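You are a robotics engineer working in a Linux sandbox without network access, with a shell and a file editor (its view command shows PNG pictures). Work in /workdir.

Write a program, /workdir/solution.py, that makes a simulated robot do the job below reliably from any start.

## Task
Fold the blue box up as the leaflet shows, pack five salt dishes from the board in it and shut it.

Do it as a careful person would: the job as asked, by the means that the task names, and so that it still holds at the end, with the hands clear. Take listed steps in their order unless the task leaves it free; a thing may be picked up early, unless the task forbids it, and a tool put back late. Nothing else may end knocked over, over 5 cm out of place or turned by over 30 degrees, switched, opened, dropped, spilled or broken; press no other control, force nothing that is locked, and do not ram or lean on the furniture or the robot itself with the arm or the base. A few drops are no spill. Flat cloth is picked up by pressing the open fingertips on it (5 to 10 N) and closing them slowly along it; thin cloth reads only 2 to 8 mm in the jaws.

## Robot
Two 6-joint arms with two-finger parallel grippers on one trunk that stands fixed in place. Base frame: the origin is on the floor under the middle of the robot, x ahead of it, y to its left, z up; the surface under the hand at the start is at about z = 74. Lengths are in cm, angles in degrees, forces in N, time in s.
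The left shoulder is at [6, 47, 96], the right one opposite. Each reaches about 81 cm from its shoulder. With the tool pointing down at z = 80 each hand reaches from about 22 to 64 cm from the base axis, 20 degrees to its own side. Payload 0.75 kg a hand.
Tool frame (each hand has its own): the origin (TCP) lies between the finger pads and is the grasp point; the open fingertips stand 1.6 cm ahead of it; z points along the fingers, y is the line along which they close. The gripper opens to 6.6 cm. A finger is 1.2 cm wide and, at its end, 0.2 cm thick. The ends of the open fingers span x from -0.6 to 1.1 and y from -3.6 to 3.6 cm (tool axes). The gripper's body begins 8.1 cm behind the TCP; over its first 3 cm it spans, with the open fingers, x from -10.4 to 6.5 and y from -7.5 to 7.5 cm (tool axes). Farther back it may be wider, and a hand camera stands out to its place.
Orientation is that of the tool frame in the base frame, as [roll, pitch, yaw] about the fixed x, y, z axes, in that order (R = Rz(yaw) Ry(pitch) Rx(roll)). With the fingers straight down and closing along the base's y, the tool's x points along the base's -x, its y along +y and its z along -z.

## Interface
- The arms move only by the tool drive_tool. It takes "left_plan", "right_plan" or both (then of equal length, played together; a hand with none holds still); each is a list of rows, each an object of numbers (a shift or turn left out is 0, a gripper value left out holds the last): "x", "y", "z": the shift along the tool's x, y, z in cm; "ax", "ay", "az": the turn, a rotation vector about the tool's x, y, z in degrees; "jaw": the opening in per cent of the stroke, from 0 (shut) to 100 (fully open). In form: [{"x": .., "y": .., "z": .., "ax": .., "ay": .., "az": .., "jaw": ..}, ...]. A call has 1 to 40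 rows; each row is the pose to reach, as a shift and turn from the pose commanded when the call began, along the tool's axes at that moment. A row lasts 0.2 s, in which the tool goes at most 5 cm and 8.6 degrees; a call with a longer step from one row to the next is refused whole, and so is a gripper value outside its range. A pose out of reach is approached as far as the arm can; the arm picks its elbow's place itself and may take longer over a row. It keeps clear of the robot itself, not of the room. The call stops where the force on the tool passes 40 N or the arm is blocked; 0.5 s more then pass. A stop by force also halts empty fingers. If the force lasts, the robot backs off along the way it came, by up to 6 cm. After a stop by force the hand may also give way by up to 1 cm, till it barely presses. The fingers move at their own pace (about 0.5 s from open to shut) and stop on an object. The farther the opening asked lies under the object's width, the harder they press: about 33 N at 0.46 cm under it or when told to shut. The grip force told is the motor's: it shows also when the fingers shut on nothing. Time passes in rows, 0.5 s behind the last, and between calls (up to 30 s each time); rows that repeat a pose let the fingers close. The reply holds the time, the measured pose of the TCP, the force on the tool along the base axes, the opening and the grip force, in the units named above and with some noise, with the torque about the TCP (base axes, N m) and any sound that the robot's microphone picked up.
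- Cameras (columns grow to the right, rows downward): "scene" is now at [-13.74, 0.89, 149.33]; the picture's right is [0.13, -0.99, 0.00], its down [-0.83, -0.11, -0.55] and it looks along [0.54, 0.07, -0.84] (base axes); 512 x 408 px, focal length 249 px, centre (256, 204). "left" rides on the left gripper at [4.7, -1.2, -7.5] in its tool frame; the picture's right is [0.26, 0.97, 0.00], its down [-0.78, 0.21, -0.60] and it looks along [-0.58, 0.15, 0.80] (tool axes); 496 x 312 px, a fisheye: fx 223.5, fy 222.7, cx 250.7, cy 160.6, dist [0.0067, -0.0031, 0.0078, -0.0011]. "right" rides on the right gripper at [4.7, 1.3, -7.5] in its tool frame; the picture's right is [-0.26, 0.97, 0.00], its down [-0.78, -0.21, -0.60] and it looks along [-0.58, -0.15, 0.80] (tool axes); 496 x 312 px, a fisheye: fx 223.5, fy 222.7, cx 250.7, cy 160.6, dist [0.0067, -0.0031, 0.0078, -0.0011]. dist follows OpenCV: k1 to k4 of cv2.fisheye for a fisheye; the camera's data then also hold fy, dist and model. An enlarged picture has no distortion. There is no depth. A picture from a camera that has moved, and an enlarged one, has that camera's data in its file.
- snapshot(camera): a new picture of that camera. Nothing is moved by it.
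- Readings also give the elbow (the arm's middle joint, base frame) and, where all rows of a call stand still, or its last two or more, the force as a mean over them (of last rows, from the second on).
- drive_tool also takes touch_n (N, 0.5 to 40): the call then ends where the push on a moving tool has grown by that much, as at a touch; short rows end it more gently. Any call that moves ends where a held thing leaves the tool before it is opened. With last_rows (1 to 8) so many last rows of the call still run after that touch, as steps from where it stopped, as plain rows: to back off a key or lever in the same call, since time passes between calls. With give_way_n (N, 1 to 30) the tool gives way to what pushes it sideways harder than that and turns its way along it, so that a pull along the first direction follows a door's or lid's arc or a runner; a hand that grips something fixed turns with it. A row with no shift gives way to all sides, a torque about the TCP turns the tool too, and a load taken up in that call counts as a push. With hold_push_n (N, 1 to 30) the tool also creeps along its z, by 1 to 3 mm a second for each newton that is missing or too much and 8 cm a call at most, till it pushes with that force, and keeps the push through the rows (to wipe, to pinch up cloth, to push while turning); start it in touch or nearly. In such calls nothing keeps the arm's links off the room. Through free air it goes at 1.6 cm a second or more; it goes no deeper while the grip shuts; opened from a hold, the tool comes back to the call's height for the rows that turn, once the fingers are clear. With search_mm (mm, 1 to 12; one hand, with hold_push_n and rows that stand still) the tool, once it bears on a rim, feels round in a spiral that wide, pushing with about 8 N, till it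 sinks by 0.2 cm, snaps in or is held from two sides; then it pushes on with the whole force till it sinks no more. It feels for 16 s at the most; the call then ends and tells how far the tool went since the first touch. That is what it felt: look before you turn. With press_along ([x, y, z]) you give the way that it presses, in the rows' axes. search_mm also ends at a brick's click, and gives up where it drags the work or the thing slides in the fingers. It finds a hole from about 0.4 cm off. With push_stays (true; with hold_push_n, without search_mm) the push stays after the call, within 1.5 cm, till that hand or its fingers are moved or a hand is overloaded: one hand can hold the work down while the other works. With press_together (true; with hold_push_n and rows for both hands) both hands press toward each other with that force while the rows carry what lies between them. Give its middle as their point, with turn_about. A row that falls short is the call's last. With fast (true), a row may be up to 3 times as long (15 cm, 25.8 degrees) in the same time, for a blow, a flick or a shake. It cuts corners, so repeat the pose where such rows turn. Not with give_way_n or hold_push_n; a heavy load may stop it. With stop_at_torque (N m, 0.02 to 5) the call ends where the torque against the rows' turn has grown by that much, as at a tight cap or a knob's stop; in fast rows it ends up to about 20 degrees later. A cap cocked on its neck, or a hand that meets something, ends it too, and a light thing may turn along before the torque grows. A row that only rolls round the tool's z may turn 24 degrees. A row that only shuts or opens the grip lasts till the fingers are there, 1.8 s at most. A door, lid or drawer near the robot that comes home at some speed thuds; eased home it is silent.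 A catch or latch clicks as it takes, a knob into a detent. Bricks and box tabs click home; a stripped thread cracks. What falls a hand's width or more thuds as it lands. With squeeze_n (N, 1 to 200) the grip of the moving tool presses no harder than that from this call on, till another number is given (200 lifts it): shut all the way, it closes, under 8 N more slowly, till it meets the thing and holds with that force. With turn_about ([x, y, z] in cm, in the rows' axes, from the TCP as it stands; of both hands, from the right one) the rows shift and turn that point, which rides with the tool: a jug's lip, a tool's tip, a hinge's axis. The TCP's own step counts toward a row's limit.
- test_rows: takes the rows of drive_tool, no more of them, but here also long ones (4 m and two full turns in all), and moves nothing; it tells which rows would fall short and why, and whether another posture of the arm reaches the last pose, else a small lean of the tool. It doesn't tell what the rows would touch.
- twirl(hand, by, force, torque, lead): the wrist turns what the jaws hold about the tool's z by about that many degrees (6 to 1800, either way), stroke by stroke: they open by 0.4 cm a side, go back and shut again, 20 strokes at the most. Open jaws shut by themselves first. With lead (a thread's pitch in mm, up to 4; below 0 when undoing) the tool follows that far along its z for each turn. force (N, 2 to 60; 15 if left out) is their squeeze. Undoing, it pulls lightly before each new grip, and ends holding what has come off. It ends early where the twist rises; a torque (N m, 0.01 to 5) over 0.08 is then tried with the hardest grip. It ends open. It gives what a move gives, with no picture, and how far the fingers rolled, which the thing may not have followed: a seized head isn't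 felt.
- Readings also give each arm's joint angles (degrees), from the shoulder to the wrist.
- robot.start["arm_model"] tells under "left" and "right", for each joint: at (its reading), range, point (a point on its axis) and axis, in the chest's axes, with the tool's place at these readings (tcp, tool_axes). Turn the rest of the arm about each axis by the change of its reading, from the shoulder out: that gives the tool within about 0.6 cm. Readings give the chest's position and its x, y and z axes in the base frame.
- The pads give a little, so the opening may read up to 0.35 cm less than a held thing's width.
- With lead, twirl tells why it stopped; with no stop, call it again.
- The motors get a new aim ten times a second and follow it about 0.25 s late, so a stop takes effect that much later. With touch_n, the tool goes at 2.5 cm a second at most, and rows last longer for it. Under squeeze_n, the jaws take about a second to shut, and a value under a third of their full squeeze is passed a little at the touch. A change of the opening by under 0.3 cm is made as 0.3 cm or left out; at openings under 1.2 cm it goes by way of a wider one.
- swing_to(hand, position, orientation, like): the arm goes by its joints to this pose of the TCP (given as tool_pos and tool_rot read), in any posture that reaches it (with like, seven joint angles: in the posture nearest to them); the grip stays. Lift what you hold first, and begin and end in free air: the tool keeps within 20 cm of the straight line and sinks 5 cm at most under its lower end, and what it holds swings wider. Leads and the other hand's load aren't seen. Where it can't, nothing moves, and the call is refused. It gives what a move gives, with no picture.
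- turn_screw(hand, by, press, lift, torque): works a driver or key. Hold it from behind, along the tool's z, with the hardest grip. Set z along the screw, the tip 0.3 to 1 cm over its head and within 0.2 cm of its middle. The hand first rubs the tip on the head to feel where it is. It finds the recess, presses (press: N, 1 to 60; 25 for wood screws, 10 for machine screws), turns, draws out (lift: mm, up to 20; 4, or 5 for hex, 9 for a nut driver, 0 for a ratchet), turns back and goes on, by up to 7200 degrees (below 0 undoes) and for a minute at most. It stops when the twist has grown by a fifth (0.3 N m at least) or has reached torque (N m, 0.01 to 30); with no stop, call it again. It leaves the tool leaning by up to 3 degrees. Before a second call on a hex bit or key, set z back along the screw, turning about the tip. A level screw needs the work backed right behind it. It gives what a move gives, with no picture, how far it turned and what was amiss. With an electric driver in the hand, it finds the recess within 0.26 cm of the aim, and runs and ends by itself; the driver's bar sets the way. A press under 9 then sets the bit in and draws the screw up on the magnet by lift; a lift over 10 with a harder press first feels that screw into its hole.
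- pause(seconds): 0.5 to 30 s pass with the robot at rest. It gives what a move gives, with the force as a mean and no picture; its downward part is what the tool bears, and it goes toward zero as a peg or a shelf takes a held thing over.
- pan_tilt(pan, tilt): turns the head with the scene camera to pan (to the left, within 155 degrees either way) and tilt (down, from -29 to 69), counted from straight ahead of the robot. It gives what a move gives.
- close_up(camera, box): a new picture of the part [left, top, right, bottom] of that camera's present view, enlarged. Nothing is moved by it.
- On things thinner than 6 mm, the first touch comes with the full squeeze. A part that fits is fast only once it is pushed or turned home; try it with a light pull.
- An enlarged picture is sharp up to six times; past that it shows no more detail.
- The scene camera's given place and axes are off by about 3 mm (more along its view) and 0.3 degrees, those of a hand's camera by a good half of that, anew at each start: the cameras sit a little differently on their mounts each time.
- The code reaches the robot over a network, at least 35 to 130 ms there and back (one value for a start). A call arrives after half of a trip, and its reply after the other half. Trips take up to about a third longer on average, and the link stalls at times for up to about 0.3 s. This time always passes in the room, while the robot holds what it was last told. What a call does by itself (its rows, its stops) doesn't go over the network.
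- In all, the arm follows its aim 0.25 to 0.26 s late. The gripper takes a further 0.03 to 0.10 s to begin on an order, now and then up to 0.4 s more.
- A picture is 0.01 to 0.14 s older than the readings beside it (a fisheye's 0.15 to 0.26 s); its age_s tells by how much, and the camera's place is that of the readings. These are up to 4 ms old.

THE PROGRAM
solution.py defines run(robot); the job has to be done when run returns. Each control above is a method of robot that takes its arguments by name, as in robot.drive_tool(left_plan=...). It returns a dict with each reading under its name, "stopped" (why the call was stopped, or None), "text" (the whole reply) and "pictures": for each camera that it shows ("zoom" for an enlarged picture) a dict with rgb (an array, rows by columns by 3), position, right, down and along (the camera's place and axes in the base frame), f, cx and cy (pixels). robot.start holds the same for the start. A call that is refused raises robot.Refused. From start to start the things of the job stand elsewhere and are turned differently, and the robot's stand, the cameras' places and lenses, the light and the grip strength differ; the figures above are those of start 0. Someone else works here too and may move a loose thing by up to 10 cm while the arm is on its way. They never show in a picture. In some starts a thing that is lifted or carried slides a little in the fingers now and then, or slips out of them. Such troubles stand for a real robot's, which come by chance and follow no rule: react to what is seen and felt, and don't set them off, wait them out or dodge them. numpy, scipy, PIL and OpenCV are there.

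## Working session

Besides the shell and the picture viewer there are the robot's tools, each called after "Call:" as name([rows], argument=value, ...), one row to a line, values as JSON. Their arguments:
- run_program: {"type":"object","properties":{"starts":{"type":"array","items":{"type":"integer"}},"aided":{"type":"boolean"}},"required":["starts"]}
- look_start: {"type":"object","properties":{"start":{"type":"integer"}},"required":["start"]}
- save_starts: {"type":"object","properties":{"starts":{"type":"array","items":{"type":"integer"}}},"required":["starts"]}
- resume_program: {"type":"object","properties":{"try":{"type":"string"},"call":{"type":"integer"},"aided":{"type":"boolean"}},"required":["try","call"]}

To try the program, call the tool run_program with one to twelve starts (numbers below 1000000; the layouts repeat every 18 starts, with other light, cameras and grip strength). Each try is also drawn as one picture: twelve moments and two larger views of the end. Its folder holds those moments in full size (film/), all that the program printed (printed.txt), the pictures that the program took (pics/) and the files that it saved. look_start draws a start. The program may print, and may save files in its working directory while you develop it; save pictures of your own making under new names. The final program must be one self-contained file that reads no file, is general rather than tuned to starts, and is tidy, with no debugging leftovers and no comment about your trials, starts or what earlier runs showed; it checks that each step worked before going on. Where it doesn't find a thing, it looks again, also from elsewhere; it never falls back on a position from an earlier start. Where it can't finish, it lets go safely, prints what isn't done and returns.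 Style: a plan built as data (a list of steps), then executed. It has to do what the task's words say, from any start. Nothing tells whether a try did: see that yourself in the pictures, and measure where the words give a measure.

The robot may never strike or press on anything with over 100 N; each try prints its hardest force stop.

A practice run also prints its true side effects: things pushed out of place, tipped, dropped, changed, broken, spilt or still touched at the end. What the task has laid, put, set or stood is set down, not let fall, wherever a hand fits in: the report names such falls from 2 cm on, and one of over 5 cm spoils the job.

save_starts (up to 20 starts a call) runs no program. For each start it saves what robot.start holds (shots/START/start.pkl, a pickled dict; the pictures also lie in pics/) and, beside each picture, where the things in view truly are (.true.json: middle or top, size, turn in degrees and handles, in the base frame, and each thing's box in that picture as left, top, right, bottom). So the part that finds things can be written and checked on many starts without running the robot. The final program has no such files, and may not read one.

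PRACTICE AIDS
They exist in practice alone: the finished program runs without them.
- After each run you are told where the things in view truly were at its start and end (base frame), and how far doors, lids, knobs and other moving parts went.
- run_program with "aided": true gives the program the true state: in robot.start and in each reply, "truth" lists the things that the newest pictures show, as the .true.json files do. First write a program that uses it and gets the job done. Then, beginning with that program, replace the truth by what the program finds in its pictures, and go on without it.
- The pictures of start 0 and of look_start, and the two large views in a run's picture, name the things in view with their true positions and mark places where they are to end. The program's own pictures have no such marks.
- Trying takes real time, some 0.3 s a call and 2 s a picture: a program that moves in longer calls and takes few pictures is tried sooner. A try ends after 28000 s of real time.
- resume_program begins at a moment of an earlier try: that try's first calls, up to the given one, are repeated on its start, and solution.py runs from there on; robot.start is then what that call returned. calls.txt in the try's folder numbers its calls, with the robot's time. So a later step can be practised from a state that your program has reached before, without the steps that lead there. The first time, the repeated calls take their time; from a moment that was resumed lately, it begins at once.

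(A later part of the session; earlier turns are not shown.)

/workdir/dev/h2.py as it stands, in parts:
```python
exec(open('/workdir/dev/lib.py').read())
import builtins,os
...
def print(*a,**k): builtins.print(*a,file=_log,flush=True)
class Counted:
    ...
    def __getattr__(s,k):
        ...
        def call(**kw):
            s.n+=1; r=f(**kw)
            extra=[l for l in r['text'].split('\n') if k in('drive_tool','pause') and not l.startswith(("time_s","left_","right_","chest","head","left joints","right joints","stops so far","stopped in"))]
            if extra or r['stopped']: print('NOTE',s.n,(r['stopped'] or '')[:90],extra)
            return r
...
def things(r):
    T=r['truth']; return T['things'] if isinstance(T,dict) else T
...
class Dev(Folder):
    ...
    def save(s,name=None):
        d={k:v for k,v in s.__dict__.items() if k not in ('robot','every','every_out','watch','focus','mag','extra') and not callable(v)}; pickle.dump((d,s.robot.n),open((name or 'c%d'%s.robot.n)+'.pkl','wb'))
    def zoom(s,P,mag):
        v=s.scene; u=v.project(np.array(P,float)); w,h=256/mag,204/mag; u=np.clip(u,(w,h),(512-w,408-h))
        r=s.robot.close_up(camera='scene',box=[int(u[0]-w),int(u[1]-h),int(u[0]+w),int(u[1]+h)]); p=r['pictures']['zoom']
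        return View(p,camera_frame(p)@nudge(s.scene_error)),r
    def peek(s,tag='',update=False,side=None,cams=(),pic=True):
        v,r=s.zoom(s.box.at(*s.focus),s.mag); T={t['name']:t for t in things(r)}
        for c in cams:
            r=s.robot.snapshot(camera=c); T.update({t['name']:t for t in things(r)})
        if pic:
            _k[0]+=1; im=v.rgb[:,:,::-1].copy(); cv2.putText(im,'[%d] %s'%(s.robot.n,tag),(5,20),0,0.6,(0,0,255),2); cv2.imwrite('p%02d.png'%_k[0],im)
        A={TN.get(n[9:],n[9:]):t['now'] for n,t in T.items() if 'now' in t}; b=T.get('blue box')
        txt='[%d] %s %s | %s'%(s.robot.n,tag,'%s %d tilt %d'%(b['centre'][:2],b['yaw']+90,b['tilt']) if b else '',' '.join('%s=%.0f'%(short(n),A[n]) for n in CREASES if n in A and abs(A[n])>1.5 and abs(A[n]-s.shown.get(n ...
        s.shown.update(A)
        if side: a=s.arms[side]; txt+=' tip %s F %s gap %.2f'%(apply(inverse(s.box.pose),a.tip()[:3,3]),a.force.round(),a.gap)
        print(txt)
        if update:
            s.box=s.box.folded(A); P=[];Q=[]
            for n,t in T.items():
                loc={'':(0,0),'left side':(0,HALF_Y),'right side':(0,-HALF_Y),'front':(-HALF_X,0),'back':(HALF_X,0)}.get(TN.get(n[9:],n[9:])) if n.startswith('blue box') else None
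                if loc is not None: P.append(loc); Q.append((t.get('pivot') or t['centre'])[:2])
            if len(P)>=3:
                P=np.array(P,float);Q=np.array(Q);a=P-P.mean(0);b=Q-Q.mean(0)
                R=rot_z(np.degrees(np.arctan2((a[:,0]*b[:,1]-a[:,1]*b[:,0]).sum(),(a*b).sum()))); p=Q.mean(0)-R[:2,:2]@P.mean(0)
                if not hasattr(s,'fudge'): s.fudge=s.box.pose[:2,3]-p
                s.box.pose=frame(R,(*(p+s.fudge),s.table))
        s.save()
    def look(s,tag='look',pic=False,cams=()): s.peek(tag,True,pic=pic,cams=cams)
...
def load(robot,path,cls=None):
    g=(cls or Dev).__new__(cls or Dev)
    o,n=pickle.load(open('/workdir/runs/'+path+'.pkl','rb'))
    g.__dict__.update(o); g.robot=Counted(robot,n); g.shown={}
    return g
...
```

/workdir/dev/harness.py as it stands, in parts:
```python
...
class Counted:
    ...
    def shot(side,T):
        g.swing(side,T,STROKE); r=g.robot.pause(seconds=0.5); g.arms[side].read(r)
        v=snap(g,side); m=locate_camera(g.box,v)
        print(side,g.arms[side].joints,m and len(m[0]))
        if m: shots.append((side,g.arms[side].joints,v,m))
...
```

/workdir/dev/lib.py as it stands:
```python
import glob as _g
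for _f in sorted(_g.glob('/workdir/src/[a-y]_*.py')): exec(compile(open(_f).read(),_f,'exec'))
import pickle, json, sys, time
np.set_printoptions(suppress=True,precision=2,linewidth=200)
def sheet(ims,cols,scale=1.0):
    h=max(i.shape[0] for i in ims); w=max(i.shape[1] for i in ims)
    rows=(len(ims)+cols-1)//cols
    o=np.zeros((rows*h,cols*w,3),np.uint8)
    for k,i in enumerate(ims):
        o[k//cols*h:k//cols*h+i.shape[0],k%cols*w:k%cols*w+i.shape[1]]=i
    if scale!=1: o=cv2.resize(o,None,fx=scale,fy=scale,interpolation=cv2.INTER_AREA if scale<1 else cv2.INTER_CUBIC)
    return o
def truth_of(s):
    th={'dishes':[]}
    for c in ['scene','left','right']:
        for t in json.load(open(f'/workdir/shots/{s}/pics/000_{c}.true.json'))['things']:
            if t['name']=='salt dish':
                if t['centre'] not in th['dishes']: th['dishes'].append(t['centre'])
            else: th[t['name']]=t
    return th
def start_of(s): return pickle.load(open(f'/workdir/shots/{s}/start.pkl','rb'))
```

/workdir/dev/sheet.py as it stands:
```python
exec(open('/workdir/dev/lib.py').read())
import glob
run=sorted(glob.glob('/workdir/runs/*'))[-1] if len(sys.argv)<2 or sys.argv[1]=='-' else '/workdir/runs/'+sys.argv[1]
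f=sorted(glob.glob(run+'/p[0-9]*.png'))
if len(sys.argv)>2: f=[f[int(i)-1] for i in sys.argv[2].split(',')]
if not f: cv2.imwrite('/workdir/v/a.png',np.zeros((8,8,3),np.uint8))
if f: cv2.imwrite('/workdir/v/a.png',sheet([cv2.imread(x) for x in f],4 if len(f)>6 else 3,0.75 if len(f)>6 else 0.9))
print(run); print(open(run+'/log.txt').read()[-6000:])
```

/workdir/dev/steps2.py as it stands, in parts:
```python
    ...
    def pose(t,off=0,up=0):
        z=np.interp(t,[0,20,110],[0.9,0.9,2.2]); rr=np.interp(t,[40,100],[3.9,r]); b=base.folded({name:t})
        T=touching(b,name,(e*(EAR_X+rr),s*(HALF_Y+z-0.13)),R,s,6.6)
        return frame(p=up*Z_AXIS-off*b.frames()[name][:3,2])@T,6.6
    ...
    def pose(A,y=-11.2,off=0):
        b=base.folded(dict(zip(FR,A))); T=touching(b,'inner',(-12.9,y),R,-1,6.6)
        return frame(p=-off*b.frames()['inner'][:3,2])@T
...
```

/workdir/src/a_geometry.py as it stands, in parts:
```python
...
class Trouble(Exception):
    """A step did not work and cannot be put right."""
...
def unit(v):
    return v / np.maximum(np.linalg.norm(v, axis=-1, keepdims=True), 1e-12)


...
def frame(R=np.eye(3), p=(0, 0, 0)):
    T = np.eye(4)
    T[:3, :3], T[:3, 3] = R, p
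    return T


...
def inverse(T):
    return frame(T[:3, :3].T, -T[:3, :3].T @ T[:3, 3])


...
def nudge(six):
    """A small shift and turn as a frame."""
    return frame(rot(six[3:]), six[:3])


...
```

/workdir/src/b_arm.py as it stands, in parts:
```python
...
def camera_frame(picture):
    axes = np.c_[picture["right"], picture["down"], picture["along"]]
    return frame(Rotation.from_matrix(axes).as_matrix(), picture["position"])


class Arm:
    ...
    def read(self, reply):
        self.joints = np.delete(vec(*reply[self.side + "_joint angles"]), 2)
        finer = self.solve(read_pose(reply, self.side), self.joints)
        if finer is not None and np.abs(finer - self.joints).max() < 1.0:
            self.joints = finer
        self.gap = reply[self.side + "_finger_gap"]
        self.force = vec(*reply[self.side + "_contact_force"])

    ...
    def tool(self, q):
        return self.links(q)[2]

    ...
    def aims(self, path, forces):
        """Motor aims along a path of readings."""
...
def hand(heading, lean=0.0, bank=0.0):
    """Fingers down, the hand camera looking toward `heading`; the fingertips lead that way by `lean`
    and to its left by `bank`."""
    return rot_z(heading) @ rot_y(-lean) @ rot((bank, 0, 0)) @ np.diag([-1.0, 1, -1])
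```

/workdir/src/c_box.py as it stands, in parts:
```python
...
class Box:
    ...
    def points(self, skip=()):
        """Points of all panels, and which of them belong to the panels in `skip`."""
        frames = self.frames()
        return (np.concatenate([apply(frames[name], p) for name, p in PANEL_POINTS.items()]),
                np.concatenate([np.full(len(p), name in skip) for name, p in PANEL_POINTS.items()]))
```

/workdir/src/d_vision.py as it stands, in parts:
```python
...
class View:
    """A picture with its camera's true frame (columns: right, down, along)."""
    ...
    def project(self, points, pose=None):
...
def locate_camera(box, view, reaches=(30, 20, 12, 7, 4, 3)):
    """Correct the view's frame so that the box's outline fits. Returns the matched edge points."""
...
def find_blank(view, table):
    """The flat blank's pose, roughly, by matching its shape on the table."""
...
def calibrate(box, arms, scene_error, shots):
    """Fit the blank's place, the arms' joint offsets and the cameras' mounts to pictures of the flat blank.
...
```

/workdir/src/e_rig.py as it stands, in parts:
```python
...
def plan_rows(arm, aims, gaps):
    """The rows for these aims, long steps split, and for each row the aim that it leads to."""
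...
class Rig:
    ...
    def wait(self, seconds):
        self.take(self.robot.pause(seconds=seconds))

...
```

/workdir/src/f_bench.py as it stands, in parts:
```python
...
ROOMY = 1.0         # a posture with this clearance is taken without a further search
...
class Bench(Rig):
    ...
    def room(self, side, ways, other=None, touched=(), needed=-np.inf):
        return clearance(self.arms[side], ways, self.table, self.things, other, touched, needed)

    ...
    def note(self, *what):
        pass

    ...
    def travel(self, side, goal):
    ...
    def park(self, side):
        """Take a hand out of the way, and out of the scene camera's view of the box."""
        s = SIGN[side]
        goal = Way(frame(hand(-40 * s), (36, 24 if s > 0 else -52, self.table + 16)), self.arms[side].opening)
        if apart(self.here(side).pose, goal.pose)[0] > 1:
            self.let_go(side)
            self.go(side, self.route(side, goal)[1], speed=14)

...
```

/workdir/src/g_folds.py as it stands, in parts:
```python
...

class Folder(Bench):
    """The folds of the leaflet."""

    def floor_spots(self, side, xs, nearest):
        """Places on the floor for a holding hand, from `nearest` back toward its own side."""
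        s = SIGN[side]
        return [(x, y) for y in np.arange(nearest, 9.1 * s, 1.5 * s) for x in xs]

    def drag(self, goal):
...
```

```bash
cd /workdir; cat > /tmp/a.py <<'E'
exec(open('/workdir/dev/lib.py').read())
ims=[cv2.resize(cv2.imread(f'/workdir/shots/{s}/pics/000_scene.png')[20:330,40:500],None,fx=0.85,fy=0.85) for s in range(18)]
for s,i in enumerate(ims): cv2.putText(i,str(s),(5,20),0,0.7,(0,0,255),2)
cv2.imwrite('/workdir/v/a.png',sheet(ims,5))
for s in range(18):
    t=truth_of(s); b=t['blue box']; st=start_of(s)
    print(s,b['centre'][:2],b['yaw']+90,'board',t.get('board',{}).get('centre'),t.get('board',{}).get('yaw'),[d[:2] for d in t['dishes']],'cam',np.round(st['pictures']['scene']['position'],1))
print(list(truth_of(0)))
E
python3 /tmp/a.py
```

```text
0 [29.3, -13.0] -12.0 board [38.0, 16.1, 74.6] -103.0 [[41.1, 11.5], [31.0, 21.6], [46.6, 18.1], [33.3, 13.3], [38.8, 19.8]] cam [-13.7   0.9 149.3]
1 [31.0, -17.6] 9.0 board [41.5, 13.2, 74.6] -90.0 [[49.5, 17.0], [37.5, 9.4], [45.5, 9.4], [41.5, 17.0], [33.5, 17.0]] cam [-15.2  -1.9 148.2]
2 [36.1, -12.8] 14.0 board [47.7, 17.2, 74.6] -92.0 [[43.6, 13.5], [39.9, 21.3], [47.9, 21.0], [55.9, 20.7], [51.6, 13.2]] cam [-13.9   1.9 149.4]
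3 [32.8, -27.5] 19.0 board [40.6, 6.3, 74.6] 66.0 [[31.7, 6.1], [45.8, 8.2], [46.4, -0.4], [38.4, 11.4], [39.1, 2.8]] cam [-12.8  -2.  151. ]
4 [42.7, -26.0] 13.0 board None None [[62.4, 6.3], [46.4, 6.6], [58.2, -1.2], [54.4, 6.4], [50.2, -1.1]] cam [-14.3  -1.9 149. ]
5 [34.4, -12.7] 21.0 board None None [[37.8, 14.0], [41.8, 21.5], [49.8, 21.5], [45.8, 13.9], [33.8, 21.6]] cam [-13.2  -0.4 150. ]
6 [30.4, -13.4] -2.0 board [48.7, 16.3, 74.6] 2.0 [[44.9, 16.1], [44.6, 24.1], [45.2, 8.2], [52.3, 20.4], [52.7, 12.5]] cam [-14.3   0.7 148.7]
7 [38.5, -24.3] -15.0 board [43.7, 12.2, 74.6] 4.0 [[40.5, 4.0], [47.3, 16.5], [39.4, 19.9], [39.9, 11.9], [47.8, 8.5]] cam [-13.6  -2.3 149.9]
8 [35.4, -13.8] 4.0 board [37.8, 20.3, 74.6] -100.0 [[46.4, 22.6], [33.2, 17.3], [38.5, 24.0], [41.1, 15.8], [30.6, 25.5]] cam [-12.9  -0.2 150.4]
9 [32.1, -18.4] -25.0 board None None [[40.8, 12.1], [48.8, 11.8], [52.6, 4.1], [44.6, 4.3], [56.8, 11.5]] cam [-13.2  -1.3 150.1]
10 [33.1, -27.0] -20.0 board [42.7, 6.7, 74.6] -3.0 [[38.9, 6.9], [38.5, -1.1], [46.7, 10.5], [39.3, 14.9], [46.3, 2.5]] cam [-13.4  -2.8 150.3]
11 [37.2, -20.8] -8.0 board [41.3, 12.4, 74.6] -94.0 [[33.6, 16.7], [37.1, 8.8], [41.6, 16.2], [49.6, 15.7], [45.1, 8.3]] cam [-14.   -0.9 149. ]
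12 [34.4, -23.1] -29.0 board [41.3, 7.3, 74.6] -89.0 [[41.2, 11.1], [49.2, 11.2], [37.3, 3.4], [45.3, 3.5], [33.2, 11.0]] cam [-13.9  -0.7 149.1]
13 [32.9, -14.4] 28.0 board None None [[43.1, 25.3], [51.1, 25.9], [39.7, 17.5], [47.6, 18.0], [35.2, 24.8]] cam [-13.1  -0.4 150.1]
14 [39.1, -23.1] -7.0 board [48.8, 7.3, 74.6] -97.0 [[57.2, 10.1], [52.3, 3.0], [41.3, 12.0], [49.2, 11.0], [44.4, 4.0]] cam [-13.1  -3.2 151.2]
15 [37.0, -18.2] -15.0 board [44.3, 11.9, 74.6] -74.0 [[43.2, 15.5], [50.9, 17.8], [49.2, 9.4], [35.6, 13.3], [41.5, 7.1]] cam [-13.8  -1.8 149.5]
16 [32.9, -14.2] -13.0 board [41.5, 16.7, 74.6] -93.0 [[33.7, 20.9], [41.7, 20.5], [45.3, 12.7], [37.3, 13.1], [49.7, 20.0]] cam [-13.5  -1.9 149.9]
17 [32.8, -13.0] -15.0 board [51.9, 22.1, 74.6] -73.0 [[56.8, 19.6], [43.1, 23.4], [58.4, 28.1], [49.2, 17.3], [50.8, 25.8]] cam [-14.2   0.8 148.6]
['dishes', 'blue box', 'blue box inside', 'board', 'blue box left side', 'blue box left front ear', 'blue box left back ear', 'blue box front wall', 'blue box wall top', 'blue box inner wall', 'blue box back wall', 'blue box left lid wing']
```

View /workdir/v/a.png

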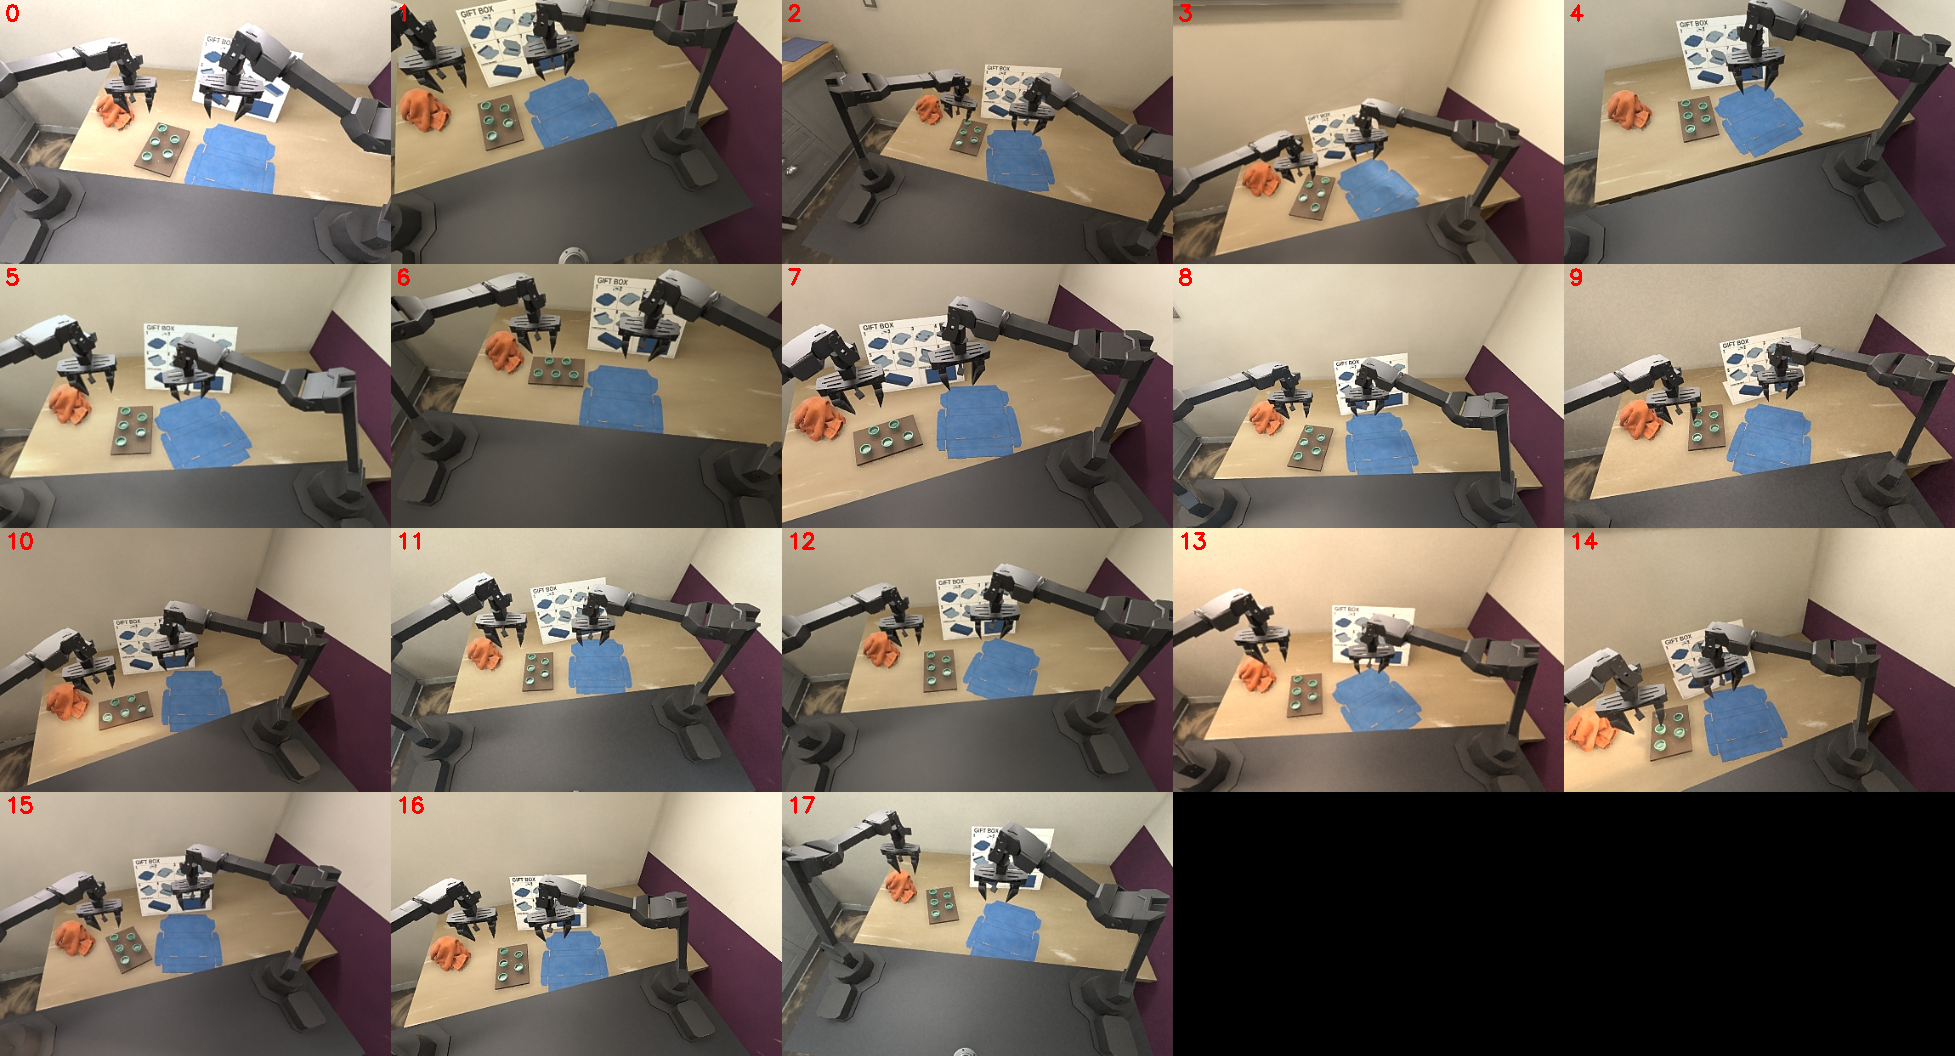

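```bash
cd /workdir; grep -n "def setup" -A48 dev/harness.py dev/steps*.py dev/base0.py | cut -d- -f3- | head -80; python3 -c "
import pickle
for s in range(18):
    st=pickle.load(open(f'shots/{s}/start.pkl','rb')); print(s,st['pictures']['scene']['f'],st['head pan, tilt'],st['left_tool_pos'],st['right_tool_pos'])
print([k for k in st])
"; grep -n "true_things" -r dev/*.py | head; cat runs/083_start8/calls.txt | head -50 | cut -c1-120
```

```text
dev/harness.py:34:def setup(robot):
    g=Rig(Counted(robot)); p=robot.start['pictures']['scene']
    g.scene=View(p,camera_frame(p)); g.box=find_blank(g.scene,74.0); g.scene_error=np.zeros(6)
    shots=[]; c=g.box.pose[:3,3]
    def shot(side,T):
        g.swing(side,T,STROKE); r=g.robot.pause(seconds=0.5); g.arms[side].read(r)
        v=snap(g,side); m=locate_camera(g.box,v)
        print(side,g.arms[side].joints,m and len(m[0]))
        if m: shots.append((side,g.arms[side].joints,v,m))
    g.swing('left',frame(hand(-45),(30,25,95)))
    for off,h,l,b in [((0,0,14),0,0,0),((2,-6,11),60,25,0),((2,-8,9),100,30,0),((3,0,9),130,0,0),((0,5,9),-50,0,0),((0,0,9),20,0,-25)]:
        shot('right',frame(hand(h,l,b),c+off))
    g.swing('right',frame(hand(30),(35,-45,95)))
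    for off,h,l,b in [((0,16,14),-60,20,0),((0,12,10),-100,25,15),((0,12,10),-20,20,-25),((0,14,10),-130,10,25)]:
        shot('left',frame(hand(h,l,b),c+off))
    g.swing('left',frame(hand(-45),(30,25,95)))
    v=zoom(g,c+[5,0,0],2.5); given=v.pose; m=locate_camera(g.box,v,(12,7,4,3)); shots.append((None,given,v,m))
    g.box,res=calibrate(g.box,g.arms,g.scene_error,shots)
    print('box',g.box.pose[:3,3],rotvec(g.box.pose[:3,:3]),'res',res,'scene',g.scene_error)
    for a in g.arms.values(): print(a.offset,a.mount)
    save(g,'cal'); return g
def at(g,p,R,finger=0.0):
    """pose in box axes, with the point (0,finger,0) of the tip frame at p"""
    return g.box.pose@frame(R,p)@frame(p=(0,-finger,0))
def rel(g,side,finger=0.0):
    return apply(inverse(g.box.pose)@g.arms[side].tip(),(0,finger,0))
_k=[0]
def peek(g,tag,P,mag=6,side=None,finger=0):
    v=zoom(g,apply(g.box.pose,P),mag); _k[0]+=1
    im=v.rgb[:,:,::-1].copy(); cv2.putText(im,tag,(5,20),0,0.6,(0,0,255),2); cv2.imwrite('p%02d.png'%_k[0],im)
    print(tag,angles(g),*( (rel(g,side,finger),g.arms[side].force,g.arms[side].gap) if side else ()))

TN={'front wall':'front','wall top':'top','inner wall':'inner','back wall':'back','left lid wing':'left wing','right lid wing':'right wing','tuck flap':'tuck','lid flap':'tuck','lid tuck':'tuck'}
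def things(g):
    T=g.truth; return T['things'] if isinstance(T,dict) else T
def true_box(g,T=None):
    """update the box from the truth"""
    T=T or things(g); A=[];B=[]
    for t in T:
        n=t['name'][9:]; n=TN.get(n,n)
        if 'now' in t and n in g.box.angles: g.box.angles[n]=t['now']
        loc={'':(0,0),'left side':(0,HALF_Y),'right side':(0,-HALF_Y),'front':(-HALF_X,0),'back':(HALF_X,0)}.get(n) if t['name'].startswith('blue box') else None
        if loc is not None: A.append(loc); B.append((t.get('pivot') or t['centre'])[:2])
    if len(A)>=3:
        A=np.array(A,float);B=np.array(B);a=A-A.mean(0);b=B-B.mean(0)
        yaw=np.degrees(np.arctan2((a[:,0]*b[:,1]-a[:,1]*b[:,0]).sum(),(a*b).sum())); R=rot_z(yaw)
        p=B.mean(0)-R[:2,:2]@A.mean(0)
        if not hasattr(g,'fudge'): g.fudge=g.box.pose[:2,3]-p
        g.box.pose=frame(R,(*(p+g.fudge),g.box.pose[2,3]))
0 249.2 [7.3, 56.9] [35.24, 22.48, 99.95] [28.62, -4.86, 107.47]
1 231.1 [-19.0, 66.7] [37.38, 18.79, 102.36] [33.12, -12.5, 101.59]
2 193.0 [15.8, 56.7] [39.48, 20.99, 96.75] [34.55, -7.72, 101.16]
3 204.8 [-14.1, 44.2] [34.42, 8.22, 96.79] [31.31, -16.54, 105.4]
4 239.8 [-16.5, 59.9] [35.92, 67.35, 96.7] [31.09, -17.01, 107.27]
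5 251.3 [-3.2, 51.9] [35.21, 22.68, 104.66] [34.78, -6.22, 100.39]
6 242.1 [6.3, 62.2] [37.61, 18.15, 98.64] [32.92, -13.11, 103.75]
7 264.8 [-17.9, 52.1] [33.65, 11.05, 104.99] [31.78, -15.67, 107.44]
8 209.5 [-1.8, 48.8] [35.97, 21.39, 99.51] [34.89, -5.91, 101.24]
9 242.2 [-9.7, 50.6] [33.05, 12.67, 99.59] [39.28, -21.07, 97.82]
10 214.0 [-20.7, 49.4] [34.0, 9.89, 102.98] [31.05, -17.07, 107.11]
11 193.2 [-7.5, 59.4] [31.62, 16.04, 105.76] [32.63, -13.79, 101.37]
12 210.5 [-5.6, 58.5] [38.62, 16.15, 97.71] [32.27, -14.56, 104.57]
13 222.8 [-3.0, 51.2] [33.87, 24.61, 107.62] [34.25, -8.99, 99.99]
14 247.5 [-22.6, 43.2] [27.8, 8.42, 105.79] [32.69, -13.66, 105.56]
15 208.3 [-14.7, 55.3] [39.32, 14.3, 97.82] [37.28, -18.9, 102.14]
16 202.8 [-15.0, 52.1] [37.1, 19.44, 102.61] [28.56, -5.24, 104.02]
17 204.0 [6.7, 61.5] [48.39, 33.72, 98.68] [28.63, -4.64, 106.6]
['stopped', 'text', 'time_s', 'left_tool_pos', 'left_tool_rot', 'left_contact_force', 'left_wrist_torque', 'left_finger_gap', 'left_grip_force', 'left_joint angles', 'left_elbow', 'right_tool_pos', 'right_tool_rot', 'right_contact_force', 'right_wrist_torque', 'right_finger_gap', 'right_grip_force', 'right_joint angles', 'right_elbow', 'chest position', 'chest axes', 'head pan, tilt', 'pictures', 'arm_model']
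dev/conv.py:13:    d=dict(arms=arms,heard='',box=Box(g.box.pose,g.box.angles),table=g.box.pose[2,3],things=true_things(8,((59,8),(62,-25))),holding=dict.fromkeys(SIDES),scene=v,scene_error=g.scene_error)
dev/h2.py:62:def true_things(start,easel):
1 2.7 s drive_tool
2 4.8 s drive_tool
3 5.9 s pause
4 6.1 s snapshot
5 10.4 s drive_tool
6 11.4 s pause
7 11.5 s snapshot
8 14.8 s drive_tool
9 15.8 s pause
10 15.8 s snapshot
11 18.3 s drive_tool
12 19.4 s pause
13 19.4 s snapshot
14 27.1 s drive_tool
15 28.1 s pause
16 28.1 s snapshot
17 31.8 s drive_tool
18 32.9 s pause
19 32.9 s snapshot
20 36.4 s drive_tool
21 39.0 s drive_tool
22 40.1 s pause
23 40.1 s snapshot
24 42.7 s drive_tool
25 43.7 s pause
26 43.8 s snapshot
27 47.5 s drive_tool
28 48.5 s pause
29 48.5 s snapshot
30 53.4 s drive_tool
31 54.4 s pause
32 54.5 s snapshot
33 58.6 s drive_tool
34 58.6 s close_up
35 58.6 s close_up
36 62.5 s drive_tool
37 63.6 s drive_tool
38 64.3 s drive_tool
39 65.9 s drive_tool
40 68.0 s drive_tool
41 69.4 s drive_tool
42 69.4 s close_up
43 73.3 s drive_tool
44 77.7 s drive_tool
45 78.8 s drive_tool
46 79.5 s drive_tool
47 81.5 s drive_tool
48 81.5 s close_up
49 86.1 s drive_tool
50 87.5 s drive_tool
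```

```bash
cd /workdir; mkdir -p old; cp -r src old/src_ctx1; cp dev/h2.py old/
python3 - <<'E'
import re
p='/workdir/src/f_bench.py'; s=open(p).read()
s=s.replace('''        goal = Way(frame(hand(-40 * s), (36, 24 if s > 0 else -52, self.table + 16)), self.arms[side].opening)''','''        goal = Way(frame(hand(-30 * s), (36, 48 * s, self.table + 17)), self.arms[side].opening)''')
open(p,'w').write(s)
E
cat > src/f_watch.py <<'E'
# ---------------------------------------------------------------- looking

# Postures from which a hand camera looks at the flat blank: place from its middle, heading, lean and bank.
VIEWPOINTS = {
    "right": [((0, 0, 14), 0, 0, 0), ((2, -6, 11), 60, 25, 0), ((2, -8, 9), 100, 30, 0), ((3, 0, 9), 130, 0, 0),
              ((0, 5, 9), -50, 0, 0), ((0, 0, 9), 20, 0, -25), ((2, -10, 9), 20, 10, 30)],
    "left": [((0, 16, 14), -60, 20, 0), ((0, 12, 10), -100, 25, 15), ((0, 12, 10), -20, 20, -25),
             ((0, 14, 10), -130, 10, 25), ((0, 8, 9), -65, 35, 0)],
}


class Watcher(Bench):
    """The bench with its cameras."""

    def __init__(self, robot):
        super().__init__(robot)
        self.scene_error = np.zeros(6)
        self.scene = self.scene_view(robot.start["pictures"]["scene"])

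    def scene_view(self, picture):
        return View(picture, camera_frame(picture) @ nudge(self.scene_error))

    def overview(self):
        self.scene = self.scene_view(self.robot.snapshot(camera="scene")["pictures"]["scene"])
        return self.scene

    def zoom(self, points, margin=3.0):
        """An enlarged picture from the scene camera that holds these points."""
        pixels, size = self.scene.project(points), vec(*self.scene.rgb.shape[1::-1])
        border = margin * self.scene.focal[0] / np.linalg.norm(np.mean(points, 0) - self.scene.pose[:3, 3])
        half = size / 2 * np.clip(((np.ptp(pixels, axis=0) + 2 * border) / size).max(), 1 / 6, 1)
        middle = np.clip((pixels.min(0) + pixels.max(0)) / 2, half, size - half)
        part = [int(v) for v in np.r_[middle - half, middle + half]]
        return self.scene_view(self.robot.close_up(camera="scene", box=part)["pictures"]["zoom"])

    def hand_view(self, side):
        self.wait(0.5)
        arm = self.arms[side]
        return View(self.robot.snapshot(camera=side)["pictures"][side], arm.eye(arm.joints))

    def scene_shot(self):
        view = self.zoom(self.box.points()[0])
        given = view.pose @ inverse(nudge(self.scene_error))
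        return None, given, view, locate_camera(self.box, view, (16, 10, 6, 4, 3))

    def hand_shots(self, side):
        """Pictures of the blank from those viewpoints that the arm has room for, drawn toward its shoulder."""
        arm, middle = self.arms[side], self.box.pose[:3, 3]
        homeward = unit((arm.shoulder - middle) * (1, 1, 0))
        for place, *posture in VIEWPOINTS[side]:
            ways = [Way(frame(hand(*posture), middle + place + back * homeward), STROKE) for back in range(0, 19, 3)]
            way = next((way for way in ways if self.room(side, [way]) >= ROOMY), None)
            if way:
                self.travel(side, way)
                view = self.hand_view(side)
                match = locate_camera(self.box, view)
                if match:
                    yield side, arm.joints, view, match
        self.park(side)

    def find_blank_and_calibrate(self):
        """Find the flat blank, and from pictures of it the errors of the cameras' places and the joints' readings."""
        for side in SIDES:
            self.park(side)
        for _ in range(4):
            self.box = find_blank(self.overview(), self.table)
            if self.box is None:
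                self.scene = self.scene_view(self.robot.pan_tilt(pan=-10, tilt=54)["pictures"]["scene"])
                continue
            first = self.scene_shot()
            shots = [shot for side in SIDES for shot in self.hand_shots(side)]
            last = self.scene_shot()
            seen = [[shot[0] for shot in shots].count(side) for side in SIDES]
            if not first[3] or not last[3] or min(seen) < 3:
                continue
            corners = self.box.points()[0][::20]
            if np.abs(last[2].project(corners) - last[2].project(corners, first[2].pose)).max() > 3:
                continue
            self.box, misfits = calibrate(self.box, self.arms, self.scene_error, shots + [last])
            self.table = self.box.pose[2, 3]
            self.note("calibrated", seen, misfits, self.box.pose[:3, 3], self.scene_error)
            if np.median(misfits) < 3:
                self.overview()
                return
        raise Trouble("the flat blank was not found")
E
sed -i 's/^class Folder(Bench)/class Folder(Watcher)/' src/g_folds.py
cat >> dev/h2.py <<'E'
def fresh(robot,cls=None):
    c=Counted(robot); g=(cls or Dev)(c); g.shown={}; return g
E
cat > solution.py <<'E'
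import sys; sys.path.insert(0,'/workdir/dev')
from h2 import *
exec(open('/workdir/dev/x1.py').read())
def run(robot):
    g=fresh(robot)
    job(g)
E
cat > dev/x1.py <<'E'
def job(g):
    t=time.process_time()
    g.find_blank_and_calibrate()
    for a in g.arms.values(): print(a.side,a.offset,a.mount)
    print('cpu',time.process_time()-t)
    v1=g.zoom(np.array([(25,-10,74),(65,32,74),(25,32,74),(65,-10,74)]),0)
    v2=g.zoom(np.array([(50,20,74),(72,-50,74),(72,20,84),(50,-50,74)]),0)
    r=g.robot.snapshot(camera='scene')
    pickle.dump((g.scene,v1,v2,things(r)),open('survey.pkl','wb'))
    g.look(); g.save('cal')
E

```

```text
(no output)
```

Call:
run_program(starts=[10], aided=true)

```text
start 10: the program crashed; ended at 8 s after 3 calls; force stops 0; side effects: none; picture: runs/084_start10/film.png
truly, at the start (base frame, cm): blue box middle [33.1, -27.0, 74.1], turned -110.0 degrees; salt dish middle [38.9, 6.9, 76.4], turned -3.0 degrees; blue box inside top [33.2, -27.1, 74.3], turned -110.0 degrees; salt dish middle [38.5, -1.1, 76.4], turned -3.0 degrees; salt dish middle [46.7, 10.5, 76.4], turned -3.0 degrees; salt dish middle [39.3, 14.9, 76.4], turned -3.0 degrees; salt dish middle [46.3, 2.5, 76.4], turned -3.0 degrees; board middle [42.7, 6.7, 74.6], turned -3.0 degrees; blue box left front ear middle [30.4, -10.0, 74.1], turned to 0.0 degrees (shut 90.0, open 0.0); blue box left side middle [38.2, -12.8, 74.1], turned to 0.0 degrees (shut 90.0, open 0.0); blue box front wall middle [25.4, -24.3, 74.1], turned to -0.0 degrees (shut 90.0, open 0.0); blue box wall top middle [23.3, -23.5, 74.1], turned to -0.0 degrees (shut 90.0, open 0.0); blue box inner wall middle [21.2, -22.7, 74.1], turned to 0.0 degrees (shut 90.0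, open 0.0); blue box left back ear middle [45.7, -15.5, 74.1], turned to 0.0 degrees (shut 90.0, open 0.0); blue box back wall middle [40.7, -29.8, 74.1], turned to -0.0 degrees (shut 90.0, open 0.0); blue box left lid wing middle [52.9, -19.1, 74.1], turned to 0.0 degrees (shut 90.0, open 0.0)
truly, at the end (base frame, cm): blue box middle [33.1, -27.0, 74.1], turned -110.0 degrees; salt dish middle [38.9, 6.9, 76.4], turned -3.0 degrees; blue box inside top [33.2, -27.1, 74.3], turned -110.0 degrees; salt dish middle [38.5, -1.1, 76.4], turned -3.0 degrees; salt dish middle [46.7, 10.5, 76.4], turned -3.0 degrees; salt dish middle [39.3, 14.9, 76.4], turned -3.0 degrees; salt dish middle [46.3, 2.5, 76.4], turned -3.0 degrees; blue box right back ear middle [35.5, -43.9, 74.1], turned to 0.0 degrees (shut 90.0, open 0.0); blue box right lid wing middle [43.3, -45.7, 74.1], turned to 0.0 degrees (shut 90.0, open 0.0); blue box right side middle [27.9, -41.2, 74.1], turned to 0.0 degrees (shut 90.0, open 0.0); blue box right front ear middle [20.2, -38.4, 74.1], turned to 0.0 degrees (shut 90.0, open 0.0); blue box back wall middle [40.7, -29.8, 74.1], turned to -0.0 degrees (shut 90.0, open 0.0); blue box lid middle [47.9, -32.3, 74.1], turned to -0.0 degrees (shut 90.0, open 0.0); orange t-shirt middle [56.4, 33.2, 77.2], its own corners (two of the hem, then the upper outer ends) [[55.9, 41.1, 74.1], [56.9, 33.9, 74.1], [46.6, 28.2, 74.1], [64.1, 38.7, 74.1]], the middle of its top edge [54.2, 24.8, 74.5], 21% lying open; blue box lid flap middle [54.6, -34.7, 74.1], turned to -0.0 degrees (shut 90.0, open 0.0); blue box front wall middle [25.4, -24.3, 74.1], turned to -0.0 degrees (shut 90.0, open 0.0)
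truly, parts that move: blue box left front ear turns from 90 (shut) to 0 (open) degrees: 0 at the start, 0 to 0 on the way, 0 at the end; blue box left side turns from 90 (shut) to 0 (open) degrees: 0 at the start, 0 to 0 on the way, 0 at the end; blue box front wall turns from 90 (shut) to 0 (open) degrees: -0 at the start, -0 to -0 on the way, -0 at the end; blue box wall top turns from 90 (shut) to 0 (open) degrees: -0 at the start, -0 to -0 on the way, -0 at the end; blue box inner wall turns from 90 (shut) to 0 (open) degrees: 0 at the start, 0 to 0 on the way, 0 at the end; blue box left back ear turns from 90 (shut) to 0 (open) degrees: 0 at the start, 0 to 0 on the way, 0 at the end; blue box back wall turns from 90 (shut) to 0 (open) degrees: -0 at the start, -0 to -0 on the way, -0 at the end; blue box left lid wing turns from 90 (shut) to 0 (open) degrees: 0 at the start, 0 to 0 on the way, 0 at the end
Traceback (most recent call last):
  File "solution.py", line 6, in run
    job(g)
    ~~~^^^
  File "<string>", line 3, in job
  File "/workdir/src/f_watch.py", line 70, in find_blank_and_calibrate
    first = self.scene_shot()
  File "/workdir/src/f_watch.py", line 42, in scene_shot
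    view = self.zoom(self.box.points()[0])
TypeError: Dev.zoom() missing 1 required positional argument: 'mag'
```

```bash
cd /workdir; python3 dev/sheet.py; cat runs/084*/printed.txt
```

```text
/workdir/runs/084_start10

Traceback (most recent call last):
  File "solution.py", line 6, in run
    job(g)
    ~~~^^^
  File "<string>", line 3, in job
  File "/workdir/src/f_watch.py", line 70, in find_blank_and_calibrate
    first = self.scene_shot()
  File "/workdir/src/f_watch.py", line 42, in scene_shot
    view = self.zoom(self.box.points()[0])
TypeError: Dev.zoom() missing 1 required positional argument: 'mag'
```

```bash
cd /workdir; sed -i 's/def zoom(s,P,mag)/def zoom_at(s,P,mag)/; s/s.zoom(s.box.at/s.zoom_at(s.box.at/; s/s.n+=1; r=f(\*\*kw)/s.n+=1; r=s.last=f(**kw)/' dev/h2.py; cat > /tmp/t.py <<'E'
exec(open('/workdir/dev/lib.py').read())
for s in range(18):
    st=start_of(s)
    class R: start=st
    class F(Watcher):
        def drive(s,side,track,mode):
            a=s.arms[side]; path,gaps,forces=zip(*track); aims=a.aims(path,forces); rows,_=plan_rows(a,aims,gaps); assert len(rows)<=40
            a.command,a.opening,a.push,a.joints,a.gap=a.tool(aims[-1]),gaps[-1],forces[-1],path[-1],gaps[-1]; return len(track)
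        def hand_view(s,side): s.n.append((side[0],*s.arms[side].tip()[:2,3].round().astype(int).tolist()))
    g=F(R); g.n=[]
    for side in SIDES: g.park(side)
    g.box=find_blank(g.scene,74.0); locate_camera=lambda *a:None
    [list(g.hand_shots(side)) for side in SIDES]
    print(s,g.box.pose[:2,3],len(g.n),g.n[:5])
E
python3 /tmp/t.py
```

```text
0 [ 30.  -12.5] 12 [('l', 30, 3), ('l', 30, -1), ('l', 30, -1), ('l', 30, 2), ('l', 30, -4)]
1 [ 31.5 -17.5] 12 [('l', 31, -1), ('l', 32, -6), ('l', 32, -5), ('l', 32, -4), ('l', 32, -10)]
2 [ 36.5 -13. ] 12 [('l', 36, 3), ('l', 37, -1), ('l', 36, -1), ('l', 36, 1), ('l', 37, -5)]
3 [ 33.5 -27. ] 12 [('l', 32, -8), ('l', 32, -12), ('l', 33, -15), ('l', 33, -13), ('l', 32, -16)]
4 [ 42.5 -26. ] 12 [('l', 40, -5), ('l', 40, -9), ('l', 40, -9), ('l', 41, -9), ('l', 40, -13)]
5 [ 35.  -12.5] 12 [('l', 35, 3), ('l', 35, -1), ('l', 35, 0), ('l', 35, 1), ('l', 35, -5)]
6 [ 31.5 -14. ] 12 [('l', 32, 2), ('l', 32, -2), ('l', 31, -2), ('l', 32, 0), ('l', 32, -6)]
7 [ 38.  -24.5] 12 [('l', 37, -6), ('l', 37, -10), ('l', 38, -12), ('l', 38, -10), ('l', 37, -14)]
8 [ 34.5 -13.5] 12 [('l', 34, 3), ('l', 34, -2), ('l', 35, -2), ('l', 34, 1), ('l', 34, -5)]
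9 [ 31.5 -19. ] 12 [('l', 31, -3), ('l', 32, -7), ('l', 32, -7), ('l', 32, -5), ('l', 32, -11)]
10 [ 33. -27.] 12 [('l', 32, -8), ('l', 32, -12), ('l', 33, -15), ('l', 33, -13), ('l', 32, -16)]
11 [ 36.5 -21.5] 12 [('l', 36, -5), ('l', 36, -9), ('l', 36, -9), ('l', 36, -8), ('l', 36, -14)]
12 [ 35.  -23.5] 12 [('l', 35, -7), ('l', 35, -12), ('l', 35, -11), ('l', 35, -10), ('l', 35, -15)]
13 [ 33. -14.] 12 [('l', 33, 2), ('l', 33, -2), ('l', 33, -2), ('l', 33, 0), ('l', 33, -6)]
14 [ 38.5 -23. ] 12 [('l', 39, -7), ('l', 38, -11), ('l', 38, -11), ('l', 39, -9), ('l', 37, -12)]
15 [ 36.5 -17.5] 12 [('l', 36, -1), ('l', 36, -6), ('l', 37, -6), ('l', 37, -4), ('l', 36, -9)]
16 [ 33. -14.] 12 [('l', 33, 2), ('l', 33, -2), ('l', 33, -2), ('l', 33, 0), ('l', 33, -6)]
17 [ 33.5 -13. ] 12 [('l', 34, 3), ('l', 34, -1), ('l', 34, -1), ('l', 34, 1), ('l', 33, -5)]
```

Call:
run_program(starts=[10], aided=true)

```text
start 10: the program ran to its end; ended at 94 s after 49 calls; force stops 0; side effects: none; picture: runs/085_start10/film.png
truly, at the start (base frame, cm): blue box middle [33.1, -27.0, 74.1], turned -110.0 degrees; salt dish middle [38.9, 6.9, 76.4], turned -3.0 degrees; blue box inside top [33.2, -27.1, 74.3], turned -110.0 degrees; salt dish middle [38.5, -1.1, 76.4], turned -3.0 degrees; salt dish middle [46.7, 10.5, 76.4], turned -3.0 degrees; salt dish middle [39.3, 14.9, 76.4], turned -3.0 degrees; salt dish middle [46.3, 2.5, 76.4], turned -3.0 degrees; board middle [42.7, 6.7, 74.6], turned -3.0 degrees; blue box left front ear middle [30.4, -10.0, 74.1], turned to 0.0 degrees (shut 90.0, open 0.0); blue box left side middle [38.2, -12.8, 74.1], turned to 0.0 degrees (shut 90.0, open 0.0); blue box front wall middle [25.4, -24.3, 74.1], turned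 to -0.0 degrees (shut 90.0, open 0.0); blue box wall top middle [23.3, -23.5, 74.1], turned to -0.0 degrees (shut 90.0, open 0.0); blue box inner wall middle [21.2, -22.7, 74.1], turned to 0.0 degrees (shut 90.0, open 0.0); blue box left back ear middle [45.7, -15.5, 74.1], turned to 0.0 degrees (shut 90.0, open 0.0); blue box back wall middle [40.7, -29.8, 74.1], turned to -0.0 degrees (shut 90.0, open 0.0); blue box left lid wing middle [52.9, -19.1, 74.1], turned to 0.0 degrees (shut 90.0, open 0.0)
truly, at the end (base frame, cm): blue box middle [33.1, -27.0, 74.1], turned -110.0 degrees; salt dish middle [38.9, 6.9, 76.4], turned -3.0 degrees; blue box inside top [33.2, -27.1, 74.3], turned -110.0 degrees; salt dish middle [38.5, -1.1, 76.4], turned -3.0 degrees; salt dish middle [46.7, 10.5, 76.4], turned -3.0 degrees; salt dish middle [39.3, 14.9, 76.4], turned -3.0 degrees; salt dish middle [46.3, 2.5, 76.4], turned -3.0 degrees; blue box right back ear middle [35.5, -43.9, 74.1], turned to 0.0 degrees (shut 90.0, open 0.0); blue box right lid wing middle [43.3, -45.7, 74.1], turned to 0.0 degrees (shut 90.0, open 0.0); blue box right side middle [27.9, -41.2, 74.1], turned to 0.0 degrees (shut 90.0, open 0.0); blue box right front ear middle [20.2, -38.4, 74.1], turned to 0.0 degrees (shut 90.0, open 0.0); blue box back wall middle [40.7, -29.8, 74.1], turned to -0.0 degrees (shut 90.0, open 0.0); blue box lid middle [47.9, -32.3, 74.1], turned to -0.0 degrees (shut 90.0, open 0.0); orange t-shirt middle [56.4, 33.2, 77.2], its own corners (two of the hem, then the upper outer ends) [[55.9, 41.1, 74.1], [56.9, 33.9, 74.1], [46.6, 28.2, 74.1], [64.1, 38.7, 74.1]], the middle of its top edge [54.2, 24.8, 74.5], 21% lying open; blue box lid flap middle [54.6,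 -34.7, 74.1], turned to -0.0 degrees (shut 90.0, open 0.0); blue box front wall middle [25.4, -24.3, 74.1], turned to -0.0 degrees (shut 90.0, open 0.0)
truly, parts that move: blue box left front ear turns from 90 (shut) to 0 (open) degrees: 0 at the start, 0 to 0 on the way, 0 at the end; blue box left side turns from 90 (shut) to 0 (open) degrees: 0 at the start, 0 to 0 on the way, 0 at the end; blue box front wall turns from 90 (shut) to 0 (open) degrees: -0 at the start, -0 to -0 on the way, -0 at the end; blue box wall top turns from 90 (shut) to 0 (open) degrees: -0 at the start, -0 to -0 on the way, -0 at the end; blue box inner wall turns from 90 (shut) to 0 (open) degrees: 0 at the start, 0 to 0 on the way, 0 at the end; blue box left back ear turns from 90 (shut) to 0 (open) degrees: 0 at the start, 0 to 0 on the way, 0 at the end; blue box back wall turns from 90 (shut) to 0 (open) degrees: -0 at the start, -0 to -0 on the way, -0 at the end; blue box left lid wing turns from 90 (shut) to 0 (open) degrees: 0 at the start, 0 to 0 on the way, 0 at the end
```

```bash
cd /workdir; python3 dev/sheet.py; cat runs/085*/printed.txt
```

```text
/workdir/runs/085_start10
   calibrated [5, 7] [0.44 0.33 0.48 0.3  0.34 0.38 0.45 0.66 0.65 0.62 0.6  0.6  0.32] [ 33.33 -27.23  73.99] [ 0.42 -0.63 -0.1  -0.05 -0.12 -0.03]
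left [-0.49  0.12 -0.29  1.61 -1.12 -0.72] [ 0.23  0.05  0.09 -0.06  0.15  0.08]
right [ 0.62  0.15 -0.06 -2.43 -0.67  4.09] [0.09 0.13 0.28 0.03 0.15 0.11]
cpu 3.5002098520000002
[49] look [33.1, -27.0] -20 tilt 0 | 
```

```bash
cd /workdir; cat > /tmp/a.py <<'E'
exec(open('/workdir/dev/lib.py').read())
import h2
E
cat > /tmp/a.py <<'E'
import sys,os; sys.path.insert(0,'/workdir/dev'); os.chdir('/tmp')
from h2 import *
from builtins import print
v0,v1,v2,T=pickle.load(open('/workdir/runs/085_start10/survey.pkl','rb'))
print(v1.rgb.shape,v2.rgb.shape,v1.focal)
import glob
f=sorted(glob.glob('/workdir/runs/085_start10/pics/*left.png')); print(f)
cv2.imwrite('/workdir/v/a.png',sheet([v.rgb[:,:,::-1] for v in (v0,v1,v2)]+[cv2.imread(x) for x in f[1:4]],3,1.2))
E
python3 /tmp/a.py
```

```text
(408, 512, 3) (408, 512, 3) [805.6 805.6]
['/workdir/runs/085_start10/pics/000_left.png', '/workdir/runs/085_start10/pics/009_left.png', '/workdir/runs/085_start10/pics/013_left.png', '/workdir/runs/085_start10/pics/017_left.png', '/workdir/runs/085_start10/pics/021_left.png', '/workdir/runs/085_start10/pics/025_left.png']
```

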